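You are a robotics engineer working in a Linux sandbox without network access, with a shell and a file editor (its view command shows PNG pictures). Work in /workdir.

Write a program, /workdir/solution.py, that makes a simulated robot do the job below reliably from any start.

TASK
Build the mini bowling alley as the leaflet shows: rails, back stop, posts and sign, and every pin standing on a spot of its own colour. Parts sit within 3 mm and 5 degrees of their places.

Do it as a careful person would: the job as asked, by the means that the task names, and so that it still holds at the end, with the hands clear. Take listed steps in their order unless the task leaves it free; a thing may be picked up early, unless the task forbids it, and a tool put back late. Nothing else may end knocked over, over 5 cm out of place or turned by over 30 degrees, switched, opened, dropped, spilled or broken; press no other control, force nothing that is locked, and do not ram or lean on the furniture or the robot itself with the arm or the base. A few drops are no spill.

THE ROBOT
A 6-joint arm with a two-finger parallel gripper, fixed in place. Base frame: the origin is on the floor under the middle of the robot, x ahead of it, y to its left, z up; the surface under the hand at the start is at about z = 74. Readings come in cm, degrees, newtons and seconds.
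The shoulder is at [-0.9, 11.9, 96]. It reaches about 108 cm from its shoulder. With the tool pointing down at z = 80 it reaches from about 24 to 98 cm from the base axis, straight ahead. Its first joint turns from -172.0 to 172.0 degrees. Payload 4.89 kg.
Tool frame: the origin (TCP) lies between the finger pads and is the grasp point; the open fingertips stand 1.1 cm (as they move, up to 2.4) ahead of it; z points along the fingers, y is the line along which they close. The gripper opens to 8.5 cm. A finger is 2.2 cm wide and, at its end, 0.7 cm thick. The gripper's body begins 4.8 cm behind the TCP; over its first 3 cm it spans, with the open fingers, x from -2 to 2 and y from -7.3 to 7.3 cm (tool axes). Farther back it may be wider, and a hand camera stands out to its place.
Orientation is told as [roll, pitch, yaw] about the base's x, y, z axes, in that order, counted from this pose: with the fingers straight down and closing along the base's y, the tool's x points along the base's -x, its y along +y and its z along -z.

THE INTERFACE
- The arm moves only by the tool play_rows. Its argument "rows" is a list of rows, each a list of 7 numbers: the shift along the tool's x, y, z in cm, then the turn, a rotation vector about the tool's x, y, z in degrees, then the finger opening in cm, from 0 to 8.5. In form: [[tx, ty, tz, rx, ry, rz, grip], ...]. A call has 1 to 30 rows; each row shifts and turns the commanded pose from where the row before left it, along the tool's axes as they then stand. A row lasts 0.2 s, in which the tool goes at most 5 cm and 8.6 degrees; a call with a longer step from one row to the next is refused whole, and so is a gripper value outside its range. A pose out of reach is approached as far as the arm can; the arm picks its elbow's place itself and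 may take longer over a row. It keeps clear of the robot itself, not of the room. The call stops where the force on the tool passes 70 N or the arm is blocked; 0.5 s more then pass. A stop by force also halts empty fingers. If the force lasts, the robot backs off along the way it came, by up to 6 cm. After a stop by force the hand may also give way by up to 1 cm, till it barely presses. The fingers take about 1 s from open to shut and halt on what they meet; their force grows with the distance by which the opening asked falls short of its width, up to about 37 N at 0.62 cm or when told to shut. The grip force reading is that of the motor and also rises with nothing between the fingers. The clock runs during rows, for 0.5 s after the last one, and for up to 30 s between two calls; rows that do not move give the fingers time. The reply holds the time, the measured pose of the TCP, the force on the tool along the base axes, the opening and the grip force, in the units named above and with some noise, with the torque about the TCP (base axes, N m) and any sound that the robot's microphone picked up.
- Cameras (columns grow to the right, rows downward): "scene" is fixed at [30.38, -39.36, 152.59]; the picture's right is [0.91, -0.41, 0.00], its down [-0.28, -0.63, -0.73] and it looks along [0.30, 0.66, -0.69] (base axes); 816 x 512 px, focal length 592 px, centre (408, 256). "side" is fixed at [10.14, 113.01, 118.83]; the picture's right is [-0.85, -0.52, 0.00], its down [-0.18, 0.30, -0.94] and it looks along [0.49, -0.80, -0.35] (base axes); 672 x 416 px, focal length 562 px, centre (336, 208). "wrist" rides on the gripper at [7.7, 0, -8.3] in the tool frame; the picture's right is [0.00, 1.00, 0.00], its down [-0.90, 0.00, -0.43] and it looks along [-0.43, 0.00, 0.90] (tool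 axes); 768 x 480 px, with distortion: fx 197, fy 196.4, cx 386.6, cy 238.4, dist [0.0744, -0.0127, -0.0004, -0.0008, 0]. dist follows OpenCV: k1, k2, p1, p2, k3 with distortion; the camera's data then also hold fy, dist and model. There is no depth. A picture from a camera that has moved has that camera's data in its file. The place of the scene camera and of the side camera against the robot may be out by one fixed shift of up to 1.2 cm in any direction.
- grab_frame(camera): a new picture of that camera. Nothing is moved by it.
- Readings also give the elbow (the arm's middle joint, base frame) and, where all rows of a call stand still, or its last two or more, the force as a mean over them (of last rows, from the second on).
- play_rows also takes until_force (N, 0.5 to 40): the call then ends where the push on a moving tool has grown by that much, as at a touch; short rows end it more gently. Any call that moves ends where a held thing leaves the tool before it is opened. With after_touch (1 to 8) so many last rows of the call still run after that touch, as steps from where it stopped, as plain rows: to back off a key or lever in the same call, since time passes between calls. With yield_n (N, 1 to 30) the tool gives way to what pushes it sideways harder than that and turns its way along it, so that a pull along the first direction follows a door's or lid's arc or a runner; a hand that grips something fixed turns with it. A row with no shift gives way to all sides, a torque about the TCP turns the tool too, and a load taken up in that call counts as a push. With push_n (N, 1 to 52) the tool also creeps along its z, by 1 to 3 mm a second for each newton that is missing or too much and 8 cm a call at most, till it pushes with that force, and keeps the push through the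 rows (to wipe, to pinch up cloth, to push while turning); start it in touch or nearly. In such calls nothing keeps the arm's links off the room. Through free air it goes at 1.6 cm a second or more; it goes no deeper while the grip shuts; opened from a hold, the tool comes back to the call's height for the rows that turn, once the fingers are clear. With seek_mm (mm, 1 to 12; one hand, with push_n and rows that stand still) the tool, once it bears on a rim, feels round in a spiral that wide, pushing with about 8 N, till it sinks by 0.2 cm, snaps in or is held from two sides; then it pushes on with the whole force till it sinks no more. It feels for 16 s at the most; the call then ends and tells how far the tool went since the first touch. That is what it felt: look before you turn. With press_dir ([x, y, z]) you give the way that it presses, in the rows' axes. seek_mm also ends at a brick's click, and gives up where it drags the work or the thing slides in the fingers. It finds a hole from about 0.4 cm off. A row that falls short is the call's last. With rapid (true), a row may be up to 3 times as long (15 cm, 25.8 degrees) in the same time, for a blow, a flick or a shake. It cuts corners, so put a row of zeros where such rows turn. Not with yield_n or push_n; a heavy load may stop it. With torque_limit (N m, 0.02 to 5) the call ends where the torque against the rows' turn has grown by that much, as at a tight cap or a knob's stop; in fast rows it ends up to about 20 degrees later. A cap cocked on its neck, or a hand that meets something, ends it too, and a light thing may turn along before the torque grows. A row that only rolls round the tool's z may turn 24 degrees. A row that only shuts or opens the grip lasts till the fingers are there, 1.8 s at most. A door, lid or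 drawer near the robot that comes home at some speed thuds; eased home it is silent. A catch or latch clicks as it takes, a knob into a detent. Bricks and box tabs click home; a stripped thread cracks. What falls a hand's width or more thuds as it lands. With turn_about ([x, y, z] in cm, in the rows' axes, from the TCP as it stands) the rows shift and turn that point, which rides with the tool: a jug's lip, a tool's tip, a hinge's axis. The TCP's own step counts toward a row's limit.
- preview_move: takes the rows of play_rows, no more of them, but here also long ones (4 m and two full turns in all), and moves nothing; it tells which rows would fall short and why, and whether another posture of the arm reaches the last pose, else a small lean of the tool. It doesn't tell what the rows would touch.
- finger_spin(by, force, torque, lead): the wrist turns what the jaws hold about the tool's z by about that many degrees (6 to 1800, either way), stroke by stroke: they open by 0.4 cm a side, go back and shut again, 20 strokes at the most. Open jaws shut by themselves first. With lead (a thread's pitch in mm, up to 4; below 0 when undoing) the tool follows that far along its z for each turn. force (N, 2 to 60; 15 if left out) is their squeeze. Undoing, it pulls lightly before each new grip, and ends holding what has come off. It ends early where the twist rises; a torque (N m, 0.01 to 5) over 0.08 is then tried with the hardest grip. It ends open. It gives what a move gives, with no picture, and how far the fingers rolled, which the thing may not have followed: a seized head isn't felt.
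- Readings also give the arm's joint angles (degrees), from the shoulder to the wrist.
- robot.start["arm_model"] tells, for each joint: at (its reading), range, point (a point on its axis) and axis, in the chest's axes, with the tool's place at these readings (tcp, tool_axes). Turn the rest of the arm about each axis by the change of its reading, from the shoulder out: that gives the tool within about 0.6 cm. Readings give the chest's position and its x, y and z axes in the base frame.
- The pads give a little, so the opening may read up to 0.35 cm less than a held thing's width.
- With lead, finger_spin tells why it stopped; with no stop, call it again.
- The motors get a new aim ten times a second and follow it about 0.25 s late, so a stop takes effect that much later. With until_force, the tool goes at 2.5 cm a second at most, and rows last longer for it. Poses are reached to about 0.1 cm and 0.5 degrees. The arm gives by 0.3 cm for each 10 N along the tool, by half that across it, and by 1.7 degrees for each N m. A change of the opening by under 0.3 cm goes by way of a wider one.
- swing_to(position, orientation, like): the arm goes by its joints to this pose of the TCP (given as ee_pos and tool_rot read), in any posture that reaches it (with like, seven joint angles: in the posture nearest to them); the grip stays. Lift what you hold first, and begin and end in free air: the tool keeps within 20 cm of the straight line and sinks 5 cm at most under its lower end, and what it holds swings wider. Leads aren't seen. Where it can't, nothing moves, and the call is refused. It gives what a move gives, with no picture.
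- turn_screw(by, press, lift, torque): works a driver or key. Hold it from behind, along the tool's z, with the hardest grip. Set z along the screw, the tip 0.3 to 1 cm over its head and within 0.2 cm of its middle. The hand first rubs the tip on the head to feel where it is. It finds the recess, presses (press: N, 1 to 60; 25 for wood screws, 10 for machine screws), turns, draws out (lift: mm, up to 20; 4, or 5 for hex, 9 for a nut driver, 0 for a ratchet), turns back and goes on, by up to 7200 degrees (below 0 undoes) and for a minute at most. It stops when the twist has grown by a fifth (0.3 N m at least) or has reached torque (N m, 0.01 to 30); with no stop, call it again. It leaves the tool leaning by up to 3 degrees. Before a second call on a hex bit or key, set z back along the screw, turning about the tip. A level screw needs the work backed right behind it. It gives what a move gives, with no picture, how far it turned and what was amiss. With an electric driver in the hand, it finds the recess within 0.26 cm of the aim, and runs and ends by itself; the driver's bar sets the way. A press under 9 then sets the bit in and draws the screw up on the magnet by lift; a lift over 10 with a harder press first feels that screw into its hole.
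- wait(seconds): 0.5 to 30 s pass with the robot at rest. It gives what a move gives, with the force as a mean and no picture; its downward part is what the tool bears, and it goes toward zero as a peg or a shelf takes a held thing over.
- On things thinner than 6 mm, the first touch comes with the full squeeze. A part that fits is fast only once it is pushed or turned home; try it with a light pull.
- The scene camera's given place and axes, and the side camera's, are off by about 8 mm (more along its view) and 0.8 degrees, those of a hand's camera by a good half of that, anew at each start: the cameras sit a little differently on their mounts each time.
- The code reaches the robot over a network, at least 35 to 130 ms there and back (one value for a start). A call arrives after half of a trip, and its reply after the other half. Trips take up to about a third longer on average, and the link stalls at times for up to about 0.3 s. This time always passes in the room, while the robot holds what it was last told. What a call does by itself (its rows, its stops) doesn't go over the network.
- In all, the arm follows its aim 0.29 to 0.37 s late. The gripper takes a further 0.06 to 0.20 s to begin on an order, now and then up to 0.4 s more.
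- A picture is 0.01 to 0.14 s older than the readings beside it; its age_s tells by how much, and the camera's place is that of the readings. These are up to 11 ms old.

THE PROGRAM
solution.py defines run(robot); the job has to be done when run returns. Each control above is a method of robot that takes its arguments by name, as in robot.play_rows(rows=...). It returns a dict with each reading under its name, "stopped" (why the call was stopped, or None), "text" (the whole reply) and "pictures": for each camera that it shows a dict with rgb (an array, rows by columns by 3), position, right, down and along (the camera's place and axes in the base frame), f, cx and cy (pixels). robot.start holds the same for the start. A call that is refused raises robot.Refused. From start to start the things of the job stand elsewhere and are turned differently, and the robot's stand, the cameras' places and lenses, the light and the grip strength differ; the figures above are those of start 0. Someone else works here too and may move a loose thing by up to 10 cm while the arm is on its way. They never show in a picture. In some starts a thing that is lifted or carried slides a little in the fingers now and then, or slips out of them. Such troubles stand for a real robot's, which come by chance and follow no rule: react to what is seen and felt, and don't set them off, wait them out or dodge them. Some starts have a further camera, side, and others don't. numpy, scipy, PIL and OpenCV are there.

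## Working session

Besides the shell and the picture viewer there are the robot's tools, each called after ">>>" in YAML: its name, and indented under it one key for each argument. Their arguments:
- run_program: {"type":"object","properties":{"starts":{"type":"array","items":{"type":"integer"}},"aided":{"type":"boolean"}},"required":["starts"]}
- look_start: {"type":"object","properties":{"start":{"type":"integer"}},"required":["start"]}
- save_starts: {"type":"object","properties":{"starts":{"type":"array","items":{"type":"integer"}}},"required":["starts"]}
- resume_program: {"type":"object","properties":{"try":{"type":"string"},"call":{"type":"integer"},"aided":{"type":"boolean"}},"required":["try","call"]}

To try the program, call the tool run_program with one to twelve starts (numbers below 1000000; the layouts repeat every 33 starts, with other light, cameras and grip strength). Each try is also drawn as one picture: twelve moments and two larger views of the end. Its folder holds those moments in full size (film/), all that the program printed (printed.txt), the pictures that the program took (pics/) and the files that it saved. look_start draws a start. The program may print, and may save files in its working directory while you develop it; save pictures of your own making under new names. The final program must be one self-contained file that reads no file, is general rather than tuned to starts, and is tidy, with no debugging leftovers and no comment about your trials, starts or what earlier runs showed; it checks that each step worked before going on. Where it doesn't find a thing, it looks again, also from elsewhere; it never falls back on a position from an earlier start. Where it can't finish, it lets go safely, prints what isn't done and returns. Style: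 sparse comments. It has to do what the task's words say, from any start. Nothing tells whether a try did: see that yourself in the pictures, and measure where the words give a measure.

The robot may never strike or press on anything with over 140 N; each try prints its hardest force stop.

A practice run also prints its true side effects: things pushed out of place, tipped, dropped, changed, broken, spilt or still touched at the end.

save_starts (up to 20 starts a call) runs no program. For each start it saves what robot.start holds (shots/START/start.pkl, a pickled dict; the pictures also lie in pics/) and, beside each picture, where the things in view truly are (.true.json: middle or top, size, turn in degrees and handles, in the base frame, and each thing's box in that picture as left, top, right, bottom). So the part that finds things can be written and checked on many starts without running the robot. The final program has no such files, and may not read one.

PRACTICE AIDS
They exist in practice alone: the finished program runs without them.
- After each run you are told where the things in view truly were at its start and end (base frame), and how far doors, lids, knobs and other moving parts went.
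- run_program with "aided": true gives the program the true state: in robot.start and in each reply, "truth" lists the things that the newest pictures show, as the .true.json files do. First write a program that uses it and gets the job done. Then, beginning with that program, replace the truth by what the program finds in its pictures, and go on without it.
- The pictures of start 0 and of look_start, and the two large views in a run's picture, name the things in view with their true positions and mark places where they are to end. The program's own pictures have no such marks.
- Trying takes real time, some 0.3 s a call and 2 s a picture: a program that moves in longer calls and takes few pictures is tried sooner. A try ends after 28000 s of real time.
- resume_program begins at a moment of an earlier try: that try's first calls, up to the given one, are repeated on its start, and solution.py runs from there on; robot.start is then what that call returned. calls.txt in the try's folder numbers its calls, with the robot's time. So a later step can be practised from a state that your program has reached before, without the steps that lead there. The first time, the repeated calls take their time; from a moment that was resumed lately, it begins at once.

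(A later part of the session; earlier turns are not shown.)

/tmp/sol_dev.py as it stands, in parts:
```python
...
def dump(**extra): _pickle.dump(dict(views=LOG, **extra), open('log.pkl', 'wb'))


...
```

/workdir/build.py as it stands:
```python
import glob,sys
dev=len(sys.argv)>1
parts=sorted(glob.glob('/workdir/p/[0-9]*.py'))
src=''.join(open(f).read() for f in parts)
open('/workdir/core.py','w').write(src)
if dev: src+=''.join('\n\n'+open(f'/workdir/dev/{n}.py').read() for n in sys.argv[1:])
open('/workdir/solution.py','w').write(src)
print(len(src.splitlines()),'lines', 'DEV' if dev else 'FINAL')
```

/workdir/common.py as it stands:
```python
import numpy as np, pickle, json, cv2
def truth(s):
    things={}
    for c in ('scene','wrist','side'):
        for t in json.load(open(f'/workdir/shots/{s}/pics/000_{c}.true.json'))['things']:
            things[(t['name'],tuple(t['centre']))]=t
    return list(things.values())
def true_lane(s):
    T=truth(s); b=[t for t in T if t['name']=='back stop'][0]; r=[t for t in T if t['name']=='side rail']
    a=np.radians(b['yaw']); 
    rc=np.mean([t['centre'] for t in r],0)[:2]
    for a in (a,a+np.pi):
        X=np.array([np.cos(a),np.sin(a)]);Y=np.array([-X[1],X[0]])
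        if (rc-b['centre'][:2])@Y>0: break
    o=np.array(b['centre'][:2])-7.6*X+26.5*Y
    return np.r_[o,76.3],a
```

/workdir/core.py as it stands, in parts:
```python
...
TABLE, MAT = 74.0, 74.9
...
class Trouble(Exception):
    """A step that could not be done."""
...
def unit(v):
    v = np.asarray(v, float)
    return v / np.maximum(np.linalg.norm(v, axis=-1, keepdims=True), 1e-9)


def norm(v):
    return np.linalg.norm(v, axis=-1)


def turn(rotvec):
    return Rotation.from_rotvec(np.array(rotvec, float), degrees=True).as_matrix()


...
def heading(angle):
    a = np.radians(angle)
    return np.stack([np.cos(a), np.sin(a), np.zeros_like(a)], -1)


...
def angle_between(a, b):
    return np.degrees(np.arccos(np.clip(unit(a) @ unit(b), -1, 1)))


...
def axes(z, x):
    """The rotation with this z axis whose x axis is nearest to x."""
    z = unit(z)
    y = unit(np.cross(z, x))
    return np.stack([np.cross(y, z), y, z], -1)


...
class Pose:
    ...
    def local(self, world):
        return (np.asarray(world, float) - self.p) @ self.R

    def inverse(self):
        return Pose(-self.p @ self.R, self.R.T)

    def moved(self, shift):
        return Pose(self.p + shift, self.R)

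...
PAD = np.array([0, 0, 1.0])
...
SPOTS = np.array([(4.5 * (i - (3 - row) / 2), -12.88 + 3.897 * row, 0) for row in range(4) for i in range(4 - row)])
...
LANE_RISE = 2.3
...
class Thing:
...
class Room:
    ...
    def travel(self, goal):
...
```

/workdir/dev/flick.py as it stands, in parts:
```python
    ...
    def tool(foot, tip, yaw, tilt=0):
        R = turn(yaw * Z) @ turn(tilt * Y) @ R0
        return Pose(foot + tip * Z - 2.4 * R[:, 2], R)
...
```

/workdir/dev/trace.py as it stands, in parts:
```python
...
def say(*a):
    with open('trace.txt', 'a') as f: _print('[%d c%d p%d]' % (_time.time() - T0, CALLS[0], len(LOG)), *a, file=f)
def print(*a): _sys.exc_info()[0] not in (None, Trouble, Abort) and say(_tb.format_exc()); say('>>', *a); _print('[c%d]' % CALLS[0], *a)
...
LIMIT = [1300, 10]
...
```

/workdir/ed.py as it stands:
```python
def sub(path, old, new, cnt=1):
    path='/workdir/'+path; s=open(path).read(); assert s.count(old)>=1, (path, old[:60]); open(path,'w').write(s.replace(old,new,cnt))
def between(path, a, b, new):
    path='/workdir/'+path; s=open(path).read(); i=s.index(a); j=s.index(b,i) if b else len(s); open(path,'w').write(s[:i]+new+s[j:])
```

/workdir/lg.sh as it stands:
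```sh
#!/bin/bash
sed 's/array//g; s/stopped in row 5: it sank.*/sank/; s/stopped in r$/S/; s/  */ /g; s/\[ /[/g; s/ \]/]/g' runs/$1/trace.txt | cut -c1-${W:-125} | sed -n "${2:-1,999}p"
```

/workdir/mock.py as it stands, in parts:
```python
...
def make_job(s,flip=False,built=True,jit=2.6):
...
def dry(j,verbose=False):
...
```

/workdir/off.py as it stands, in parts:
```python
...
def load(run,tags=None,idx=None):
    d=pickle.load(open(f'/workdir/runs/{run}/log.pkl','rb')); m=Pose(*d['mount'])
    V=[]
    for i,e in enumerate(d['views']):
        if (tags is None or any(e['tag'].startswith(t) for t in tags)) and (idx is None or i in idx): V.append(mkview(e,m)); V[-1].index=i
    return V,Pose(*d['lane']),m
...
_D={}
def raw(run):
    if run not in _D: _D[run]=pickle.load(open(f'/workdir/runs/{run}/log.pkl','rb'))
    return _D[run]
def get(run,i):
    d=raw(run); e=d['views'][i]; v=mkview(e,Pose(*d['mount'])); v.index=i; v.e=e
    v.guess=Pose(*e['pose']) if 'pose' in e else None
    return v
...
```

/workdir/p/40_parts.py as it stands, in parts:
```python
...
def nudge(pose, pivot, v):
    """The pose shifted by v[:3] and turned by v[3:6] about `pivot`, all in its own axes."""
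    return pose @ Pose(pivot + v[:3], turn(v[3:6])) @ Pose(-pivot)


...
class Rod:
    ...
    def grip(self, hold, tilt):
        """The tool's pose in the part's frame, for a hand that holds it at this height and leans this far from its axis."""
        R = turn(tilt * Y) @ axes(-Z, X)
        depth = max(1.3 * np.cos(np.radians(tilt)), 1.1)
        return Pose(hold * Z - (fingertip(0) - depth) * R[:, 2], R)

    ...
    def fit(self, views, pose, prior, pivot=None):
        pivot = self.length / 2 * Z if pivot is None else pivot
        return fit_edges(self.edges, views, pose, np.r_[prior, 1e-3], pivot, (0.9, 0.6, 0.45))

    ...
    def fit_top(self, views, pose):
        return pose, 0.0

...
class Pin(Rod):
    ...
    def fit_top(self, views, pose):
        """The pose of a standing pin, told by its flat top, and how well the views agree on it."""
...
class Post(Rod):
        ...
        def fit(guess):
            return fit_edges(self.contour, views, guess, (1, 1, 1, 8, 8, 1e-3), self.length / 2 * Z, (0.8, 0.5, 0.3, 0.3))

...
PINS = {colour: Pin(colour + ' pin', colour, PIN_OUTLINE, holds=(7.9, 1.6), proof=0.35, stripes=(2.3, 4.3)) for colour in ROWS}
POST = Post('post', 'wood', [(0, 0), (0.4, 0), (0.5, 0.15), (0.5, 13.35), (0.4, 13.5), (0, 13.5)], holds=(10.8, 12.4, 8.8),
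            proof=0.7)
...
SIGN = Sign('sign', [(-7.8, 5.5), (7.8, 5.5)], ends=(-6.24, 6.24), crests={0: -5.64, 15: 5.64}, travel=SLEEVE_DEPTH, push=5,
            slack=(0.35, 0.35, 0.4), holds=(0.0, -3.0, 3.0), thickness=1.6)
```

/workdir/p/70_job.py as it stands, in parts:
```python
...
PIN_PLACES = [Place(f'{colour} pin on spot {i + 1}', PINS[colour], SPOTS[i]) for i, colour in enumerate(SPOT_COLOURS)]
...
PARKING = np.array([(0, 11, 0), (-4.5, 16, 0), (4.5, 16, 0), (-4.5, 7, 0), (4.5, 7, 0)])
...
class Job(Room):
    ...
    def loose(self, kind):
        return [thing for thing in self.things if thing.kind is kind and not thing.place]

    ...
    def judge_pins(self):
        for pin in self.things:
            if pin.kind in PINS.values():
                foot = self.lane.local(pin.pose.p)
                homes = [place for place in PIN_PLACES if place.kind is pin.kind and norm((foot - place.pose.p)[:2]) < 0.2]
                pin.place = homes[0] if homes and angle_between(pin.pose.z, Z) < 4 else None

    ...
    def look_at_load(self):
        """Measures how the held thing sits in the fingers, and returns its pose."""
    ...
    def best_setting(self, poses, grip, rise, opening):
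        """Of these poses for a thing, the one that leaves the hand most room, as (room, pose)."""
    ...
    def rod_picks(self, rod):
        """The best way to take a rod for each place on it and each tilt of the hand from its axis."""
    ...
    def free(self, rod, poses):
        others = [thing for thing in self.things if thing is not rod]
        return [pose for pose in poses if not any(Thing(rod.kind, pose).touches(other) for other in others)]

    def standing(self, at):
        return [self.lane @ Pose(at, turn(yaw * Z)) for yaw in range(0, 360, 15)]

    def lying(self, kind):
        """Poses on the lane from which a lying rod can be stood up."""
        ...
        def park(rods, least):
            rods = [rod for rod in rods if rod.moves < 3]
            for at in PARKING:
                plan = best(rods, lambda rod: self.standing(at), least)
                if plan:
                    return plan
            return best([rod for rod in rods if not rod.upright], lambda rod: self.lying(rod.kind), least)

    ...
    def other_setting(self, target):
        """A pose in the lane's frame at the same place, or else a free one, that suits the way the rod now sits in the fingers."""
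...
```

```bash
cd /workdir && python - <<'E'
from ed import sub as S, between as B
S('p/70_job.py','''PARKING = np.array([(0, 11, 0), (-4.5, 16, 0), (4.5, 16, 0), (-4.5, 7, 0), (4.5, 7, 0)])
''','''ON_LANE = [(0, 11, 0), (-4.5, 16, 0), (4.5, 16, 0), (-4.5, 7, 0), (4.5, 7, 0)]
ON_MAT = [(x, y, MAT - TABLE - LANE_RISE) for y in (27, 33) for x in (-7, 0, 7, 14)]
''')
B('p/70_job.py','    def lying(self, kind)','    def choose_move','''    def lying(self, rod):
        """Free poses in which a rod could be laid down and then be stood up."""
        kind, poses = rod.kind, []
        for places in (ON_LANE[:3], ON_MAT[4:7]):
            for at, yaw in itertools.product([] if poses else places, (90, 135, 45)):
                foot = at - kind.length / 2 * heading(yaw) + kind.radius * Z
                both = self.free(rod, [self.lane @ Pose(foot, axes(heading(yaw), up * Z)) for up in (1, -1)])
                if both and any(pick.room > 0.4 and pick.hold == kind.holds[0] and pick.grip.z[2] < -0.4
                                for pick in self.rod_picks(Thing(kind, both[0]))):
                    poses += both
        return poses

''')
S('p/70_job.py','''        def park(rods, least):
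            rods = [rod for rod in rods if rod.moves < 3]
            for at in PARKING:
''','''        def park(rods, least, places):
            rods = [rod for rod in rods if rod.moves < 4]
            for at in places:
''')
S('p/70_job.py','lambda rod: self.lying(rod.kind), least)','self.lying, least)')
S('p/70_job.py','plan = park(rods, least)','plan = park(rods, least, ON_LANE)')
S('p/70_job.py','park([thing], least)','park([thing], least, ON_MAT + ON_LANE)')
B('p/70_job.py','    def other_setting','    def set_pin','''    def other_setting(self, target):
        """A pose in the lane's frame, at the same place or else a free one, that suits how the rod now sits in the fingers."""
        for at in [target.p] * int(target.z[2] > 0.9) + ON_LANE + ON_MAT + [None]:
            poses = self.lying(self.held) if at is None else self.free(self.held, self.standing(at))
            poses = [pose for pose in poses if (pose @ self.grip).z[2] < -0.4]
            room, pose = self.best_setting(poses, self.grip, 4, self.gauge + 1.7) if poses else (0, None)
            if room > 0.2:
                return self.lane.inverse() @ pose
        raise Trouble('it has turned in the fingers')

''')
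S('p/70_job.py','''        pose = rod.pose if doubt else pose
''','''        if doubt:
            pose = rod.pose
        elif rod.upright and not rod.kind.fit_top([view], pose)[1]:
            across = unit(np.cross(pose.p - view.pose.p, Z))
            pose = rod.pose.moved(across * (across @ (pose.p - rod.pose.p)))
''')
S('p/70_job.py','''                homes = [place for place in PIN_PLACES if place.kind is pin.kind and norm((foot - place.pose.p)[:2]) < 0.2]
''','''                leeway = 0.23 if pin.place else 0.18
                homes = [place for place in PIN_PLACES if place.kind is pin.kind and norm((foot - place.pose.p)[:2]) < leeway]
''')
S('p/60_room.py','''        if lane and (norm(lane.at(SPOTS) - self.lane.at(SPOTS)).max() > 0.08 or angle_between(lane.x, self.lane.x) > 0.3):
''','''        noise = 1 + len(covered) / 4
        if lane and (norm(lane.at(SPOTS) - self.lane.at(SPOTS)).max() > 0.08 * noise
                     or angle_between(lane.x, self.lane.x) > 0.3 * noise):
''')
E
python build.py log trace; sed -n '/def take_rod/,/def put_rod/p' p/70_job.py
```

```text
2279 lines DEV
    def take_rod(self, rod, pick, lift):
        """Checks from close by that the rod and its neighbours are as expected, and takes it."""
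        tool, back, self.arm.grip = pick.tool, pick.back, pick.opening
        self.travel(tool.moved(back))
        view = self.arm.picture()
        pose, support = fit_at_rest([view], rod)
        near = [thing for thing in self.things if thing.kind in PINS.values() and norm(thing.middle - rod.middle) < 16]
        doubt = support < rod.kind.proof or norm(pose.p - rod.pose.p) > 0.9
        if doubt and has_gone([view], rod) or not rod.rechecked and (doubt or any(has_gone([view], thing, 0.25) for thing in near)):
            rod.rechecked = True
            raise Trouble('things are not as last seen')
        if doubt:
            pose = rod.pose
        elif rod.upright and not rod.kind.fit_top([view], pose)[1]:
            across = unit(np.cross(pose.p - view.pose.p, Z))
            pose = rod.pose.moved(across * (across @ (pose.p - rod.pose.p)))
        tool = tool.moved(pose.at(pick.hold * Z) - rod.pose.at(pick.hold * Z))
        rod.pose = Pose(pose.p, axes(pose.z, np.cross(pose.z, tool.y)))
        rod.moves += 1
        tool = Pose(rod.pose.at(rod.pose.local(tool.p) * [1, 0, 1]), turn(swing(tool.y, -rod.pose.y)) @ tool.R)
        self.take(rod, tool, back, rod.kind.width(pick.hold), lift)

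    def put_rod(self, pose):
```

```bash
cd /workdir && python - <<'E'
from ed import sub as S
S('p/70_job.py','elif rod.upright and not rod.kind.fit_top([view], pose)[1]:','elif rod.upright and rod.kind is not POST and not rod.kind.fit_top([view], pose)[1]:')
E
python build.py log trace; cat t90.py; cat > t95.py <<'E'
from mock import *
j=make_job(11); L=j.lane
j.things=[t for t in j.things if t.place]
def add(c,x,y,d=None,z=0):
    k=PINS[c]; j.things.append(Thing(k,L@(Pose([x,y,z]) if d is None else Pose([x,y,1.45],axes(heading(d),Z)))))
add('blue',-6.75,-12.88);add('blue',4.48,15.94);add('blue',-4.49,6.92);add('green',0,11);add('green',4.5,-9);add('red',-20.2,45.4,z=-2.3)
add('green',-0.23,-6.74,-90);add('yellow',-4.5,16);add('blue',1.14,-15.23,0);add('yellow',10,40,z=-1.4)
j.judge_pins(); t=time.time(); print(dry(j),time.time()-t)
E
python t95.py
```

```text
2279 lines DEV
from mock import *
import sys
from multiprocessing import Pool
def scene(seed):
    rng=np.random.default_rng(seed); s=int(rng.choice([0,4,5,10,13,14,20,25,29]))
    j=make_job(s); L=j.lane
    n=int(rng.integers(0,9)); j.things=[t for t in j.things if t.place]
    for p in PIN_PLACES[:n]: t=Thing(p.kind,L@p.pose); t.place=p; j.things.append(t)
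    k=PIN_PLACES[n].kind
    while True:
        d=heading(rng.uniform(0,360)); c=np.array([rng.uniform(-8,8),rng.uniform(-14,8),1.48])
        t=Thing(k,L@Pose(c-4.25*d,axes(d,Z))); b=t.balls
        if min((so.distance(b[:,:3])-b[:,3]).min() for o in j.things for so in o.kind.solids(o.pose))>-0.05: break
    j.things.append(t); return j,s,n,c,d
def one(seed):
    j,s,n,c,d=scene(seed); st=PIN_PLACES[n:n+1]; out=[]; t0=time.time()
    for _ in range(14):
        todo=j.empty(PIN_PLACES[:n+1])
        if not todo: break
        try: (rod,pick,pose),place=j.choose_move(todo)
        except Trouble as e: out.append('TROUBLE'); break
        rod.moves+=1; was=rod.upright
        out.append('%s%s(%.1f)'%('' if was else 'L' if pick.hold>5 else 'B',rod.kind.name[0]+('' if place else '>'),pick.room)); rod.pose,rod.place=pose,place
    return 'TROUBLE' in out,'%d s%d n%d c%s yaw%.0f %.0fs %s'%(seed,s,n,c[:2].round(1),bearing(d),time.time()-t0,' '.join(out))
if __name__=='__main__':
    with Pool(2) as p:
        R=list(p.imap(one,range(int(sys.argv[1]))))
    for bad,r in R:
        if bad or len(r.split())>11: print(r)
    print('bad',sum(b for b,_ in R),'tight',sum('(-' in r for _,r in R),len(R))
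['gLbody115>L(0.2)', 'g0>S(2.6)', "TROUBLE no room for the hand: [('b', [4.0, 16.0], 68), ('b', [-4.0, 7.0], 59), ('g', [0.0, 11.0], 63), ('g', [-7.0, 27.0], 59), ('g', [-7.0, 33.0], 62), ('b', [6.0, -15.0], 73)]", "TROUBLE no room for the hand: [('r', [-20.0, 45.0], 57), ('y', [-4.0, 16.0], 59), ('y', [10.0, 40.0], 80)]"] 66.9450318813324
```

>>> run_program:
  starts: [143,138,150]
  aided: true

```text
start 143: the program ran to its end; ended at 713 s after 437 calls; force stops 0; side effects: none; picture: runs/040_start143/film.png
truly, at the start (base frame, cm): side rail middle [55.0, -60.7, 78.2], turned -135.0 degrees; side rail middle [58.0, -63.6, 78.2], turned -135.0 degrees; back stop middle [31.5, -74.6, 79.3], turned -45.0 degrees; dowel post middle [19.4, -79.5, 81.6], turned -135.0 degrees; dowel post middle [23.7, -83.8, 81.6], turned -135.0 degrees; strike sign middle [14.2, -71.5, 77.6], turned 5.0 degrees; red bottle pin middle [62.6, -4.2, 78.2], turned 57.0 degrees; yellow bottle pin middle [89.7, -56.0, 78.2], turned 111.0 degrees; yellow bottle pin middle [64.9, -25.0, 79.1], turned 36.0 degrees; green bottle pin middle [78.4, -16.1, 78.2], turned 74.0 degrees; green bottle pin middle [77.7, -39.8, 79.1], turned 132.0 degrees; green bottle pin middle [84.6, -32.3, 79.1], turned -34.0 degrees; blue bottle pin middle [68.4, -15.8, 79.1], turned -148.0 degrees; blue bottle pin middle [74.9, -23.0, 79.1], turned -78.0 degrees; blue bottle pin middle [62.4, -17.5, 79.1], turned -130.0 degrees; blue bottle pin middle [86.9, -26.5, 78.2], turned 85.0 degrees
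truly, at the end (base frame, cm): side rail middle [38.4, -42.8, 78.4], turned -135.0 degrees; side rail middle [52.1, -56.8, 78.4], turned -135.0 degrees; back stop middle [32.7, -62.2, 80.4], turned -46.0 degrees; dowel post middle [35.5, -69.4, 83.0], turned -136.0 degrees; dowel post middle [25.6, -59.5, 83.0], turned -105.0 degrees; strike sign middle [30.6, -64.5, 88.5], turned -45.0 degrees; red bottle pin middle [43.7, -51.3, 80.5], turned 71.0 degrees; yellow bottle pin middle [42.6, -55.7, 80.5], turned 6.0 degrees; yellow bottle pin middle [39.5, -52.5, 80.5], turned -9.0 degrees; green bottle pin middle [41.6, -60.2, 80.5], turned 134.0 degrees; green bottle pin middle [38.3, -56.9, 80.5], turned 131.0 degrees; green bottle pin middle [35.2, -53.6, 80.5], turned 10.0 degrees; blue bottle pin middle [30.9, -54.7, 80.5], turned -133.0 degrees; blue bottle pin middle [40.3, -64.2, 80.5], turned -103.0 degrees; blue bottle pin middle [34.0, -58.0, 80.5], turned -116.0 degrees; blue bottle pin middle [37.0, -61.2, 80.5], turned 85.0 degrees
[c223] pin: a move was stopped: stopped in row 14: the held thing left the tool; the commanded pose is now the measured one
[c435] The bowling alley is built.
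[c435] errors r0.22/2 r0.12/2 b0.16 p0.11 p0.15 s0.11 b0.11 b0.05 b0.18 b0.15 g0.04 g0.11 g0.22 y0.05 y0.11 r0.18

start 138: the program ran to its end; ended at 786 s after 470 calls; force stops 0; side effects: none; picture: runs/040_start138/film.png
truly, at the start (base frame, cm): side rail middle [71.8, 21.0, 78.2], turned -90.0 degrees; side rail middle [76.0, 21.0, 78.2], turned -90.0 degrees; back stop middle [65.0, -5.5, 79.3], turned 0.0 degrees; dowel post middle [60.0, -17.5, 81.6], turned -90.0 degrees; dowel post middle [66.0, -17.5, 81.6], turned -90.0 degrees; strike sign middle [60.7, -13.2, 77.6], turned -171.0 degrees; red bottle pin middle [46.7, 47.6, 79.1], turned 127.0 degrees; yellow bottle pin middle [54.6, 54.0, 79.1], turned 27.0 degrees; yellow bottle pin middle [62.4, 46.8, 79.1], turned -110.0 degrees; green bottle pin middle [48.7, 54.9, 79.1], turned 12.0 degrees; green bottle pin middle [64.3, 69.8, 78.2], turned -121.0 degrees; green bottle pin middle [79.9, 53.2, 78.2], turned -157.0 degrees; blue bottle pin middle [48.5, 65.9, 78.2], turned 151.0 degrees; blue bottle pin middle [63.4, 56.2, 79.1], turned -100.0 degrees; blue bottle pin middle [69.0, 53.7, 79.1], turned 88.0 degrees; blue bottle pin middle [74.2, 61.4, 79.1], turned 2.0 degrees
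truly, at the end (base frame, cm): side rail middle [47.5, 21.9, 78.4], turned -90.0 degrees; side rail middle [67.1, 21.9, 78.4], turned -90.0 degrees; back stop middle [57.3, 4.3, 80.4], turned 0.0 degrees; dowel post middle [50.3, 1.0, 83.0], turned -30.0 degrees; dowel post middle [64.3, 1.1, 83.0], turned -90.0 degrees; strike sign middle [57.3, 1.0, 88.5], turned -180.0 degrees; red bottle pin middle [57.2, 19.7, 80.5], turned 127.0 degrees; yellow bottle pin middle [55.0, 15.9, 80.5], turned -34.0 degrees; yellow bottle pin middle [59.7, 15.9, 80.5], turned -109.0 degrees; green bottle pin middle [52.8, 12.2, 80.5], turned 28.0 degrees; green bottle pin middle [61.8, 12.2, 80.5], turned -91.0 degrees; green bottle pin middle [57.3, 12.1, 80.5], turned 173.0 degrees; blue bottle pin middle [59.4, 8.2, 80.5], turned 151.0 degrees; blue bottle pin middle [50.5, 8.1, 80.5], turned -100.0 degrees; blue bottle pin middle [64.0, 8.1, 80.5], turned 73.0 degrees; blue bottle pin middle [55.1, 8.1, 80.5], turned -103.0 degrees
[c310] pin: it has turned in the fingers
[c468] The bowling alley is built.
[c468] errors r0.14 r0.15 b0.04 p0.05 p0.08 s0.05 b0.09 b0.07 b0.17 b0.09 g0.16 g0.07 g0.16 y0.09 y0.15 r0.19

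start 150: the program ran to its end; ended at 634 s after 371 calls; force stops 0; side effects: none; picture: runs/040_start150/film.png
truly, at the start (base frame, cm): side rail middle [76.8, -19.0, 78.2], turned -90.0 degrees; side rail middle [81.0, -19.0, 78.2], turned -90.0 degrees; back stop middle [70.0, -45.5, 79.3], turned 0.0 degrees; dowel post middle [65.0, -57.5, 81.6], turned -90.0 degrees; dowel post middle [71.0, -57.5, 81.6], turned -90.0 degrees; strike sign middle [56.7, -61.5, 77.6], turned 7.0 degrees; red bottle pin middle [54.3, 8.8, 79.1], turned -135.0 degrees; yellow bottle pin middle [57.5, 15.4, 79.1], turned 115.0 degrees; yellow bottle pin middle [44.4, 23.0, 78.2], turned -169.0 degrees; green bottle pin middle [67.6, 7.5, 79.1], turned -179.0 degrees; green bottle pin middle [55.2, 22.6, 79.1], turned 52.0 degrees; green bottle pin middle [68.6, 15.3, 79.1], turned -98.0 degrees; blue bottle pin middle [60.8, 8.1, 79.1], turned -90.0 degrees; blue bottle pin middle [62.9, 15.0, 79.1], turned 110.0 degrees; blue bottle pin middle [54.4, 31.3, 78.2], turned 80.0 degrees; blue bottle pin middle [89.1, 24.3, 78.2], turned 127.0 degrees
truly, at the end (base frame, cm): side rail middle [52.6, -18.3, 78.4], turned -90.0 degrees; side rail middle [72.2, -18.2, 78.4], turned -90.0 degrees; back stop middle [62.4, -35.8, 80.4], turned 0.0 degrees; dowel post middle [69.4, -39.0, 83.0], turned -90.0 degrees; dowel post middle [55.4, -39.0, 83.0], turned 120.0 degrees; strike sign middle [62.4, -39.0, 88.5], turned 0.0 degrees; red bottle pin middle [62.5, -20.4, 80.5], turned -135.0 degrees; yellow bottle pin middle [64.6, -24.3, 80.5], turned 130.0 degrees; yellow bottle pin middle [60.1, -24.1, 80.5], turned -154.0 degrees; green bottle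 pin middle [57.9, -28.1, 80.5], turned -149.0 degrees; green bottle pin middle [62.3, -28.0, 80.5], turned 8.0 degrees; green bottle pin middle [66.9, -28.0, 80.5], turned -70.0 degrees; blue bottle pin middle [64.6, -32.0, 80.5], turned -90.0 degrees; blue bottle pin middle [60.1, -32.0, 80.5], turned 95.0 degrees; blue bottle pin middle [69.2, -32.0, 80.5], turned 5.0 degrees; blue bottle pin middle [55.7, -32.0, 80.5], turned 142.0 degrees
[c369] The bowling alley is built.
[c369] errors r0.02 r0.09 b0.03 p0.04 p0.03 s0.04 b0.10 b0.11 b0.11 b0.11 g0.09 g0.10 g0.02 y0.05 y0.19 r0.21
```

```bash
cd /workdir; W=220 ./lg.sh 040_start138 | sed -n '/c29[0-9]/,/c33[0-9]/p' | cut -d' ' -f2- | head -24; for r in 143 138 150; do echo $r; grep "load.*pin" runs/040_start$r/trace.txt | sed 's/array//g; s/  */ /g' | cut -d' ' -f2,3,5- | cut -c1-140; done
```

```text
c295 p102] load green pin d [-0. -0. 0.] [0. 0. 0.] at [-4.68 -9.08 10.12] e[-0.05 -0.04 -0.09] t0.3/0
c298 p102] lower short -0.12 F [0.8 0.7 0.5] S
c303 p104] take green pin [22.6 32.18 -2.34] tilt 15/15 s -0.3 open 3.6 e[0.03 -0. 0.05] t0.0/0
c310 p106] load green pin d [-8.05 -0. 7.13] [-0. 83.5 -0.] at [-0.03 -17.06 17.3] e[-0.02 -3.81 3.41] t83.6/0
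c310 p106] >> pin: it has turned in the fingers
c310 p106] let_go
c315 p106] lower short 0.04 F [1. -0.2 0.2] S
c327 p110] pins b*(0.04,-0.02) b*(0.03,-0.09) b*(-0.15,0.04) b*(-0.04,0.01) g*(-0.02,0.05) g(6.99,48.84) y(-2.75,33.04) y(5.07,25.88) r(-10.59,26.59) g(22.53,32.19)
c375 p134] stock bl* bl* bl* bl* gr* gr ye ye re ra* ra* ba* si* po* po* gr
c377 p135] take green pin [22.51 32.17 -2.34] tilt 15/15 s -0.3 open 3.6 e[-0.06 -0.01 0.05] t0.0/0
c384 p137] load green pin None at [-0.1 -8.94 10.05] e[0.01 -0.02 0.04] t0.1/1
c387 p137] lower short -0.02 F [-0.9 -0.5 0.9] S
c392 p139] take green pin [6.96 48.83 -2.34] tilt 15/15 s 0.3 open 3.6 e[-0.01 0.05 0.05] t0.0/0
c399 p141] load green pin d [0. -0. 0.] [-0. 0. -0.] at [4.46 -9.09 10.03] e[0.06 -0.06 0.02] t0.1/0
c402 p141] lower short -0.04 F [-0.6 -0.1 0.2] S
c407 p143] take yellow pin [-2.76 33.01 -1.44] tilt 0/0 s 0.0 open 3.6 e[-0.03 0.04 0.05] t0.0/0
c414 p145] load yellow pin d [0. -0. -0.] [-0. 0. 0.] at [-2.1 -4.91 10.06] e[0.02 0.01 0.05] t0.1/1
c417 p145] lower short -0.02 F [0.6 -0.6 1.] S
c422 p147] take yellow pin [5.04 25.85 -1.44] tilt 0/0 s 0.0 open 3.6 e[-0.04 0.08 0.05] t0.0/0
c429 p149] load yellow pin d [0. -0. 0.] [-0. -0. -0.] at [2.29 -4.99 9.86] e[-0.09 0.15 -0.05] t0.1/1
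c432 p149] lower short -0.03 F [0.2 0.2 -0.5] S
c437 p151] take red pin [-10.62 26.64 -1.44] tilt 0/0 s 0.0 open 3.6 e[0. 0.07 0.05] t0.0/0
c444 p153] load red pin d [-0. -0. 0.] [-0. 0. -0.] at [-0.04 -1.37 10.02] e[-0.02 0.05 0.01] t0.2/0
c447 p153] lower short -0.02 F [-0.6 0.4 0.6] S
143
c209 p77] blue pin d [ 0. 0. -0.] [-0. -0. -0.] at [ -6.93 -12.85 9.9 ] e[ 0.04 -0.01 -0.02] t0.2/0
c290 p111] blue pin d [-0. -0. -0.] [-0. -0. 0.] at [ -2.34 -12.77 10.13] e[0.03 0.01 0.01] t0.3/1
c305 p115] blue pin d [-0. -0. -0.] [ 0. -0. -0.] at [ 2.17 -12.85 10.02] e[0.09 0.1 0. ] t0.2/0
c320 p119] blue pin d [-0. -0. -0.] [ 0. -0. 0.] at [ 6.67 -12.99 10.01] e[ 0.06 0.1 -0.01] t0.2/0
c335 p123] green pin d [-0. 0. 0.] [-0. -0. -0.] at [-4.67 -9.12 9.85] e[-0.04 -0.05 0.03] t0.3/0
c350 p127] green pin d [ 0. -0. 0.] [-0. 0. 0.] at [ 0.02 -9. 9.89] e[-0.03 0.08 -0.03] t0.2/0
c365 p131] green pin d [-0. -0. 0.] [-0. -0. 0.] at [ 4.5 -8.89 9.85] e[-0.16 0.11 0.13] t0.3/1
c380 p135] yellow pin d [-0. -0. -0.] [-0. -0. -0.] at [-2.2 -5.09 9.99] e[-0.04 0.08 -0.03] t0.3/0
c396 p139] yellow pin d [-0. -0. 0.] [0. 0. 0.] at [ 2.16 -5.1 10.08] e[0.1 0.21 0.06] t0.2/0
c411 p143] red pin d [ 0. 0. -0.] [-0. -0. -0.] at [-0.14 -1.11 10.05] e[0.06 0.1 0.03] t0.2/1
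138
c209 p78] blue pin d [0. 0. 0.] [-0. 0. -0.] at [ -6.6 -12.77 9.84] e[ 0.01 0.07 -0.07] t0.0/0
c225 p82] blue pin d [-0. 0. 0.] [-0. 0. 0.] at [ -2.32 -12.78 10.05] e[ 0.01 0.04 -0.06] t0.2/1
c240 p86] blue pin d [0. 0. 0.] [-0. 0. -0.] at [ 2.4 -12.92 9.99] e[-0. 0.01 -0.02] t0.2/0
c255 p90] blue pin d [-0. -0. 0.] [-0. 0. 0.] at [ 6.83 -12.87 9.85] e[ 0.14 0.17 -0.06] t0.2/1
c280 p98] blue pin d [-0. -0. 0.] [-0. 0. -0.] at [ 6.78 -12.99 9.92] e[-0.01 0.04 0.01] t0.1/0
c295 p102] green pin d [-0. -0. 0.] [0. 0. 0.] at [-4.68 -9.08 10.12] e[-0.05 -0.04 -0.09] t0.3/0
c310 p106] green pin d [-8.05 -0. 7.13] [-0. 83.5 -0. ] at [ -0.03 -17.06 17.3 ] e[-0.02 -3.81 3.41] t83.6/0
c384 p137] green pin None at [-0.1 -8.94 10.05] e[ 0.01 -0.02 0.04] t0.1/1
c399 p141] green pin d [ 0. -0. 0.] [-0. 0. -0.] at [ 4.46 -9.09 10.03] e[ 0.06 -0.06 0.02] t0.1/0
c414 p145] yellow pin d [ 0. -0. -0.] [-0. 0. 0.] at [-2.1 -4.91 10.06] e[0.02 0.01 0.05] t0.1/1
c429 p149] yellow pin d [ 0. -0. 0.] [-0. -0. -0.] at [ 2.29 -4.99 9.86] e[-0.09 0.15 -0.05] t0.1/1
c444 p153] red pin d [-0. -0. 0.] [-0. 0. -0.] at [-0.04 -1.37 10.02] e[-0.02 0.05 0.01] t0.2/0
150
c208 p77] blue pin d [0. 0. 0.] [ 0. -0. 0.] at [ -6.72 -12.92 9.99] e[-0.11 0.02 -0.05] t0.2/0
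c223 p81] blue pin d [0. 0. 0.] [ 0. -0. -0.] at [ -2.23 -12.88 10.08] e[ 0.08 -0.03 -0.05] t0.2/1
c238 p85] blue pin d [0. 0. 0.] [-0. 0. -0.] at [ 2.18 -12.87 10.12] e[-0.01 0.11 -0.01] t0.1/1
c253 p89] blue pin d [0. 0. 0.] [ 0. -0. -0.] at [ 6.69 -12.93 10.16] e[0. 0.15 0.03] t0.1/1
c268 p93] green pin d [-0. -0. 0.] [-0. -0. 0.] at [-4.48 -8.98 9.97] e[ 0.1 0.08 -0.06] t0.3/0
c283 p97] green pin d [-0. -0. 0.] [ 0. -0. -0.] at [-0.06 -9.02 10.03] e[0.06 0.05 0. ] t0.2/1
c298 p101] green pin d [ 0. -0. 0.] [ 0. -0. 0.] at [ 4.49 -8.95 10.03] e[-0.01 0.04 -0. ] t0.3/1
c313 p105] yellow pin d [0. 0. 0.] [ 0. -0. 0.] at [-2.27 -5.1 9.97] e[0.01 0.08 0.04] t0.2/0
c328 p109] yellow pin d [-0. 0. 0.] [ 0. -0. -0.] at [ 2.13 -5.18 9.88] e[0.04 0.1 0.05] t0.2/0
c343 p113] red pin d [0. 0. 0.] [-0. -0. 0.] at [ 0.02 -1.36 10.05] e[-0. 0.11 0.42] t0.2/0
```

```bash
cd /workdir && cat > t96.py <<'E'
from off import *
import off
cases=[]
for run in ['040_start143','040_start138','040_start150','039_start133','039_start159','037_start71','037_start73','034_start30','034_start29','034_start43','036_start40','036_start49']:
    d=raw(run)
    for i,e in enumerate(d['views']):
        if e['tag']=='look_at_load' and 'pin' in e.get('kind',''):
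            v=get(run,i); k=PINS[e['kind'].split()[0]]; pose=Pose(*e['pose'])
            cases.append((run,i,v,k.colour,pose,e['pivot']))
        if e['tag']=='take_rod' and 'pin' in e.get('kind','') and i+1<len(d['views']) and d['views'][i+1]['tag']=='take':
            v=get(run,i+1); pose=Pose(*e['pose'])
            if angle_between(v.tool.z,-pose.z)>5 and pose.z[2]>0.9: cases.append((run,i+1,v,e['kind'].split()[0],pose,pose.local(v.tool.at(PAD))))
    off._D.pop(run)
for c in cases: c[2].e=None; c[2].rgb=c[2].rgb.astype(np.uint8); c[2].clear=c[2].clear.astype(np.uint8)
pickle.dump(cases,open('held_cases.pkl','wb')); print(len(cases))
E
python t96.py; cat > t97.py <<'E'
from off import *
for run,i,v,c,pose,pivot in pickle.load(open('held_cases.pkl','rb')):
    v.rgb=v.rgb.astype(np.float32); v.clear=v.clear.astype(np.float32); k=PINS[c]
    tl=pose.local(v.pose.p); tilt=angle_between(v.tool.z,-pose.z)*np.sign(v.tool.x@pose.z)
    def sup(p): 
        q,s=k.fit([v],nudge(pose,pivot,np.r_[0,0,0,p*Y]),(0.1,0.08,0.03,0.5,2.0),pivot); return s
    if abs(tilt)>3 or i%3==0: print(run[4:],i,c[0],'tilt %3.0f'%tilt,' '.join('%.2f'%sup(p) for p in (-84,-60,-30,-15,0,15,30,60,84)))
E
python t97.py
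```

```text
58
start143 114 b tilt  -0 0.00 0.00 0.00 0.24 0.00 0.56 0.00 0.00 0.00
start143 126 g tilt  -0 0.00 0.00 0.39 0.33 0.74 0.73 0.00 0.00 0.00
start143 137 y tilt -30 0.00 0.14 0.21 0.37 0.84 0.17 0.08 0.00 0.00
start143 138 y tilt -30 0.17 0.20 0.29 0.30 0.75 0.00 0.21 0.00 0.00
start138 80 b tilt -15 0.00 0.00 0.11 0.86 0.86 0.39 0.00 0.00 0.00
start138 81 b tilt -15 0.00 0.12 0.21 0.00 0.55 0.00 0.00 0.00 0.00
start138 104 g tilt  15 0.00 0.00 0.00 0.00 0.00 0.00 0.00 0.00 0.00
start138 105 g tilt  15 0.00 0.00 0.00 0.45 0.00 0.00 0.00 0.00 0.00
start138 135 g tilt  15 0.00 0.00 0.00 0.00 1.00 0.00 0.00 0.00 0.00
start138 136 g tilt  15 0.00 0.00 0.00 0.48 0.00 0.00 0.00 0.00 0.00
start138 139 g tilt -15 0.00 0.00 0.00 0.25 0.61 0.36 0.00 0.00 0.00
start138 140 g tilt -15 0.00 0.27 0.22 0.27 0.67 0.61 0.00 0.00 0.00
start138 144 y tilt  -0 0.00 0.00 0.25 0.14 0.63 0.23 0.00 0.00 0.00
start150 84 b tilt  -0 0.00 0.00 0.41 0.39 0.59 0.71 0.00 0.00 0.00
start150 96 g tilt  -0 0.00 0.00 0.20 0.28 0.29 0.52 0.00 0.00 0.00
start150 108 y tilt  -0 0.00 0.00 0.42 0.31 0.52 0.68 0.00 0.00 0.00
start133 79 b tilt -15 0.00 0.00 0.00 0.24 0.57 0.36 0.00 0.00 0.00
start133 134 y tilt  15 0.00 0.00 0.00 0.00 1.00 0.00 0.00 0.00 0.00
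start159 82 b tilt -15 0.00 0.00 0.00 0.00 0.43 0.37 0.00 0.00 0.00
start159 86 b tilt -90 0.00 0.00 0.45 0.88 0.78 0.71 0.41 0.11 0.00
start159 90 b tilt -55 0.00 0.00 0.38 0.52 1.00 1.00 0.63 0.00 0.00
start159 112 y tilt -15 0.00 0.00 0.16 0.87 0.85 0.54 0.00 0.00 0.00
start159 116 y tilt  64 0.00 0.00 0.00 0.89 0.81 0.82 0.29 0.35 0.27
start159 120 y tilt  45 0.00 0.00 0.00 0.00 0.00 0.00 0.00 0.00 0.00
start71 363 g tilt  55 0.00 0.00 0.00 0.00 0.00 0.00 0.00 0.00 0.00
start73 257 b tilt -45 0.30 0.05 0.24 0.53 0.85 0.82 0.57 0.00 0.00
start73 285 g tilt  45 0.00 0.00 0.00 0.00 0.00 0.00 0.00 0.00 0.00
start40 300 b tilt -45 0.35 0.18 0.27 0.42 0.85 0.83 0.00 0.00 0.00
start40 329 g tilt  45 0.00 0.00 0.00 0.00 0.00 0.00 0.00 0.00 0.00
start40 345 g tilt -55 0.00 0.00 0.00 1.00 1.00 1.00 1.00 0.00 0.00
start40 349 g tilt  45 0.00 0.00 0.00 0.00 0.00 0.00 0.00 0.00 0.00
start40 355 y tilt  15 0.00 0.00 0.00 0.00 0.76 0.00 0.00 0.00 0.00
start49 289 b tilt -30 0.00 0.24 0.16 0.19 0.74 0.35 0.32 0.00 0.00
start49 299 b tilt -115 0.00 0.00 0.00 0.21 0.00 0.00 0.00 0.00 0.31
start49 303 b tilt -44 0.44 0.00 0.25 0.35 0.77 0.76 0.47 0.00 0.00
start49 322 g tilt -15 0.00 0.00 0.12 0.85 0.85 0.56 0.00 0.00 0.00
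start49 335 g tilt  64 0.00 0.00 0.00 0.00 0.00 0.00 0.00 0.00 0.00
```

```bash
cd /workdir && python - <<'E'
from ed import sub as S
S('p/70_job.py','''        if angle_between(grip.z, self.grip.z) > 5:
            target = self.other_setting(target)
''','''        if angle_between(grip.z, self.grip.z) > 5:
            # Other pins behind it can mislead, so a second view has to agree.
            turned, self.grip = self.grip, grip
            self.travel(self.arm.aim.moved(4 * Z + 3 * self.arm.aim.y))
            self.look_at_load()
            if angle_between(turned.z, self.grip.z) > 5:
                self.grip = grip
            else:
                target = self.other_setting(target)
''')
E
python build.py log trace; cat > t98.py <<'E'
from off import *
import off,collections
for run in ['040_start143','040_start138','040_start150','039_start133','039_start159','037_start82']:
    d=raw(run); E=collections.defaultdict(list)
    for i,e in enumerate(d['views']):
        if e['tag'] in('take_rod','set_pin','look_at_pins'):
            v=get(run,i)
            for t in v.truth:
                if 'pin' in t['name'] and t['tilt']<1:
                    c=np.array(t['centre']); k=PINS[t['name'].split()[0]]
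                    fl=min([74,74.9,76.3],key=lambda f:abs(c[2]-4.22-f))
                    top=np.r_[c[:2],fl+8.5]
                    if e['tag']!='look_at_pins' and norm((c-v.tool.p)[:2])>1: continue
                    if norm(top-v.pose.p)>28: continue
                    q,s=k.fit_top([v],Pose(np.r_[c[:2],fl]))
                    if s:
                        out=unit((top-v.pose.p)*[1,1,0]); er=(q.p-c)*[1,1,0]
                        E[e['tag']].append((er@out,er@np.cross(Z,out),er[0],er[1],angle_between(v.pose.p-top,Z)))
    print(run,' | '.join('%s n%d %s'%(k,len(x),np.mean(x,0).round(2)) for k,x in E.items()), 'lane z %.2f'%d['lane'][0][2])
    off._D.pop(run)
E
python t98.py
```

```text
2286 lines DEV
040_start143 take_rod n9 [-0.06  0.02  0.05  0.02 28.26] | set_pin n9 [-0.03 -0.01  0.01  0.03 28.76] | look_at_pins n36 [ 0.    0.   -0.03  0.02 27.72] lane z 76.33
040_start138 take_rod n8 [-0.03 -0.01  0.    0.08 30.01] | set_pin n8 [ 0.02 -0.    0.01  0.   29.64] | look_at_pins n47 [ 0.01 -0.   -0.01  0.04 26.38] lane z 76.34
040_start150 take_rod n10 [-0.09  0.01  0.02  0.08 28.7 ] | set_pin n10 [-0.03 -0.    0.    0.03 28.78] | look_at_pins n36 [-0.04  0.02  0.    0.06 28.18] lane z 76.32
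039_start133 take_rod n10 [-0.02  0.02  0.03  0.02 28.81] | set_pin n12 [ 0.   -0.    0.01 -0.   29.24] | look_at_pins n216 [-0.01  0.   -0.    0.03 27.09] lane z 76.30
039_start159 take_rod n8 [-0.01  0.01  0.03  0.05 29.01] | set_pin n8 [-0.03 -0.01 -0.    0.04 29.76] | look_at_pins n40 [ 0.03  0.02 -0.04  0.05 26.57] lane z 76.36
037_start82 take_rod n12 [-0.02  0.02  0.01  0.06 27.42] | look_at_pins n75 [ 0.01  0.02  0.01  0.04 27.18] | set_pin n8 [ 0.02  0.04  0.02  0.04 27.05] lane z 76.31
```

>>> run_program:
  starts: [151,155,160]
  aided: true

```text
start 151: the program ran to its end; ended at 693 s after 396 calls; force stops 0; side effects: none; picture: runs/041_start151/film.png
truly, at the start (base frame, cm): side rail middle [71.8, 16.0, 78.2], turned -90.0 degrees; side rail middle [76.0, 16.0, 78.2], turned -90.0 degrees; back stop middle [65.0, -10.5, 79.3], turned 0.0 degrees; dowel post middle [60.0, -22.5, 81.6], turned -90.0 degrees; dowel post middle [66.0, -22.5, 81.6], turned -90.0 degrees; strike sign middle [53.3, -25.3, 77.6], turned 106.0 degrees; red bottle pin middle [62.0, 43.1, 79.1], turned -90.0 degrees; yellow bottle pin middle [72.1, 40.8, 79.1], turned -142.0 degrees; yellow bottle pin middle [48.2, 51.7, 79.1], turned -26.0 degrees; green bottle pin middle [64.1, 62.8, 78.2], turned 167.0 degrees; green bottle pin middle [63.1, 53.8, 79.1], turned -176.0 degrees; green bottle pin middle [86.8, 44.7, 78.2], turned 79.0 degrees; blue bottle pin middle [55.2, 46.7, 79.1], turned 81.0 degrees; blue bottle pin middle [49.6, 63.6, 75.5], turned -175.0 degrees; blue bottle pin middle [73.5, 68.0, 78.2], turned 15.0 degrees; blue bottle pin middle [50.2, 41.5, 79.1], turned 8.0 degrees
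truly, at the end (base frame, cm): side rail middle [47.5, 16.8, 78.4], turned -90.0 degrees; side rail middle [67.1, 16.8, 78.4], turned -90.0 degrees; back stop middle [57.3, -0.7, 80.4], turned 0.0 degrees; dowel post middle [64.4, -4.0, 83.0], turned -90.0 degrees; dowel post middle [50.4, -4.1, 83.0], turned 120.0 degrees; strike sign middle [57.4, -4.0, 88.5], turned 0.0 degrees; red bottle pin middle [57.3, 14.7, 80.5], turned -75.0 degrees; yellow bottle pin middle [59.5, 10.7, 80.5], turned -157.0 degrees; yellow bottle pin middle [55.0, 10.8, 80.5], turned -10.0 degrees; green bottle pin middle [52.9, 7.1, 80.5], turned -178.0 degrees; green bottle pin middle [57.3, 6.9, 80.5], turned -100.0 degrees; green bottle pin middle [61.9, 6.9, 80.5], turned -11.0 degrees; blue bottle pin middle [55.1, 2.9, 80.5], turned 66.0 degrees; blue bottle pin middle [64.1, 3.0, 80.5], turned 61.0 degrees; blue bottle pin middle [59.6, 3.1, 80.5], turned 165.0 degrees; blue bottle pin middle [50.4, 3.1, 80.5], turned -96.0 degrees
[c394] The bowling alley is built.
[c394] errors r0.17 r0.11 b0.12 p0.07 p0.08 s0.09 b0.18 b0.16 b0.06 b0.09 g0.19 g0.06 g0.12 y0.07 y0.17 r0.06

start 155: the program ran to its end; ended at 628 s after 375 calls; force stops 0; side effects: none; picture: runs/041_start155/film.png
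truly, at the start (base frame, cm): side rail middle [55.0, -60.7, 78.2], turned -135.0 degrees; side rail middle [58.0, -63.6, 78.2], turned -135.0 degrees; back stop middle [31.5, -74.6, 79.3], turned -45.0 degrees; dowel post middle [19.4, -79.5, 81.6], turned -135.0 degrees; dowel post middle [23.7, -83.8, 81.6], turned -135.0 degrees; strike sign middle [11.6, -73.7, 77.6], turned -43.0 degrees; red bottle pin middle [63.5, -20.4, 79.1], turned 54.0 degrees; yellow bottle pin middle [77.4, -43.4, 79.1], turned -123.0 degrees; yellow bottle pin middle [74.1, -14.5, 78.2], turned 159.0 degrees; green bottle pin middle [68.0, -16.7, 79.1], turned 142.0 degrees; green bottle pin middle [89.5, -49.6, 78.2], turned -63.0 degrees; green bottle pin middle [57.4, -26.7, 79.1], turned -6.0 degrees; blue bottle pin middle [66.5, -29.6, 79.1], turned 118.0 degrees; blue bottle pin middle [73.2, -21.3, 79.1], turned -161.0 degrees; blue bottle pin middle [86.8, -42.5, 78.2], turned 78.0 degrees; blue bottle pin middle [88.4, -20.6, 78.2], turned 141.0 degrees
truly, at the end (base frame, cm): side rail middle [38.5, -42.9, 78.4], turned -135.0 degrees; side rail middle [52.4, -56.8, 78.4], turned -135.0 degrees; back stop middle [33.0, -62.3, 80.4], turned -45.0 degrees; dowel post middle [35.6, -69.5, 83.0], turned -135.0 degrees; dowel post middle [25.7, -59.7, 83.0], turned 91.0 degrees; strike sign middle [30.7, -64.6, 88.5], turned -45.0 degrees; red bottle pin middle [43.9, -51.4, 80.5], turned 55.0 degrees; yellow bottle pin middle [39.7, -52.4, 80.5], turned 177.0 degrees; yellow bottle pin middle [42.7, -55.6, 80.5], turned 159.0 degrees; green bottle pin middle [38.6, -56.9, 80.5], turned -144.0 degrees; green bottle pin middle [41.6, -60.0, 80.5], turned -109.0 degrees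; green bottle pin middle [35.3, -53.7, 80.5], turned 23.0 degrees; blue bottle pin middle [40.6, -64.4, 80.5], turned 44.0 degrees; blue bottle pin middle [37.4, -61.3, 80.5], turned -176.0 degrees; blue bottle pin middle [34.0, -58.2, 80.5], turned 78.0 degrees; blue bottle pin middle [30.9, -54.8, 80.5], turned 50.0 degrees
[c373] The bowling alley is built.
[c373] errors r0.21 r0.18 b0.07 p0.04 p0.11 s0.07 b0.06 b0.21 b0.15 b0.13 g0.06 g0.16 g0.06 y0.14 y0.13 r0.09

start 160: the program ran to its end; ended at 658 s after 405 calls; force stops 0; side effects: none; picture: runs/041_start160/film.png
truly, at the start (base frame, cm): side rail middle [76.8, 21.0, 78.2], turned -90.0 degrees; side rail middle [81.0, 21.0, 78.2], turned -90.0 degrees; back stop middle [70.0, -5.5, 79.3], turned 0.0 degrees; dowel post middle [65.0, -17.5, 81.6], turned -90.0 degrees; dowel post middle [71.0, -17.5, 81.6], turned -90.0 degrees; strike sign middle [54.7, -12.4, 77.6], turned 77.0 degrees; red bottle pin middle [51.6, 63.4, 79.1], turned 47.0 degrees; yellow bottle pin middle [73.9, 55.5, 79.1], turned 66.0 degrees; yellow bottle pin middle [54.0, 47.0, 79.1], turned -147.0 degrees; green bottle pin middle [57.2, 69.1, 75.5], turned -5.0 degrees; green bottle pin middle [71.5, 46.8, 79.1], turned 153.0 degrees; green bottle pin middle [54.1, 69.5, 78.2], turned 30.0 degrees; blue bottle pin middle [58.3, 52.6, 79.1], turned -1.0 degrees; blue bottle pin middle [63.7, 52.9, 79.1], turned -13.0 degrees; blue bottle pin middle [53.9, 55.6, 79.1], turned -6.0 degrees; blue bottle pin middle [79.0, 61.3, 79.1], turned -70.0 degrees
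truly, at the end (base frame, cm): side rail middle [52.4, 21.6, 78.4], turned -90.0 degrees; side rail middle [72.1, 21.7, 78.4], turned -90.0 degrees; back stop middle [62.4, 4.0, 80.4], turned 0.0 degrees; dowel post middle [55.2, 0.9, 83.0], turned -30.0 degrees; dowel post middle [69.3, 0.9, 83.0], turned -90.0 degrees; strike sign middle [62.3, 0.9, 88.5], turned 0.0 degrees; red bottle pin middle [62.1, 19.7, 80.5], turned 1.0 degrees; yellow bottle pin middle [60.0, 15.6, 80.5], turned 81.0 degrees; yellow bottle pin middle [64.6, 15.7, 80.5], turned -74.0 degrees; green bottle pin middle [66.7, 11.9, 80.5], turned 126.0 degrees; green bottle pin middle [62.2, 11.7, 80.5], turned 93.0 degrees; green bottle pin middle [57.8, 11.8, 80.5], turned 60.0 degrees; blue bottle pin middle [64.5, 7.8, 80.5], turned -105.0 degrees; blue bottle pin middle [55.7, 7.9, 80.5], turned 2.0 degrees; blue bottle pin middle [69.1, 7.9, 80.5], turned -90.0 degrees; blue bottle pin middle [60.1, 8.0, 80.5], turned 88.0 degrees
[c403] The bowling alley is built.
[c403] errors r0.09 r0.16 b0.15 p0.13 p0.09 s0.10 b0.20 b0.13 b0.13 b0.11 g0.06 g0.13 g0.08 y0.12 y0.12 r0.15
```

```bash
cd /workdir && cp -r p p_bak_ctx13
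ls runs | tail -4; python build.py log trace; awk 'length>135{print FILENAME": "FNR": "length}' p/*.py
```

```text
040_start150
041_start151
041_start155
041_start160
2286 lines DEV
p/40_parts.py: 392: 137
p/40_parts.py: 400: 138
p/40_parts.py: 403: 141
p/40_parts.py: 405: 136
p/50_find.py: 139: 136
p/70_job.py: 344: 136
```

```bash
cd /workdir && cat > dev/shift.py <<'E'
LIMIT[:] = [1300, 12]
_fl = Job.find_lane
def _fl2(j):
    _fl(j)
    rng = np.random.default_rng(int(j.lane.p[0] * 1e4))
    pins = [t for t in j.things if t.kind in PINS.values()]
    for t in [pins[0], pins[5], pins[8]] + j.loose(SIGN):
        d = heading(rng.uniform(0, 360)) * rng.uniform(2, 9); t.pose = t.pose.moved(d); say('SHIFT', t.kind.name, d)
    d = heading(rng.uniform(0, 360)) * rng.uniform(2, 6); j.lane = j.lane.moved(d) @ Pose(R=turn(rng.uniform(-6, 6) * Z)); say('SHIFT lane', d)
Job.find_lane = _fl2
E
python build.py log trace shift
```

```text
2298 lines DEV
```

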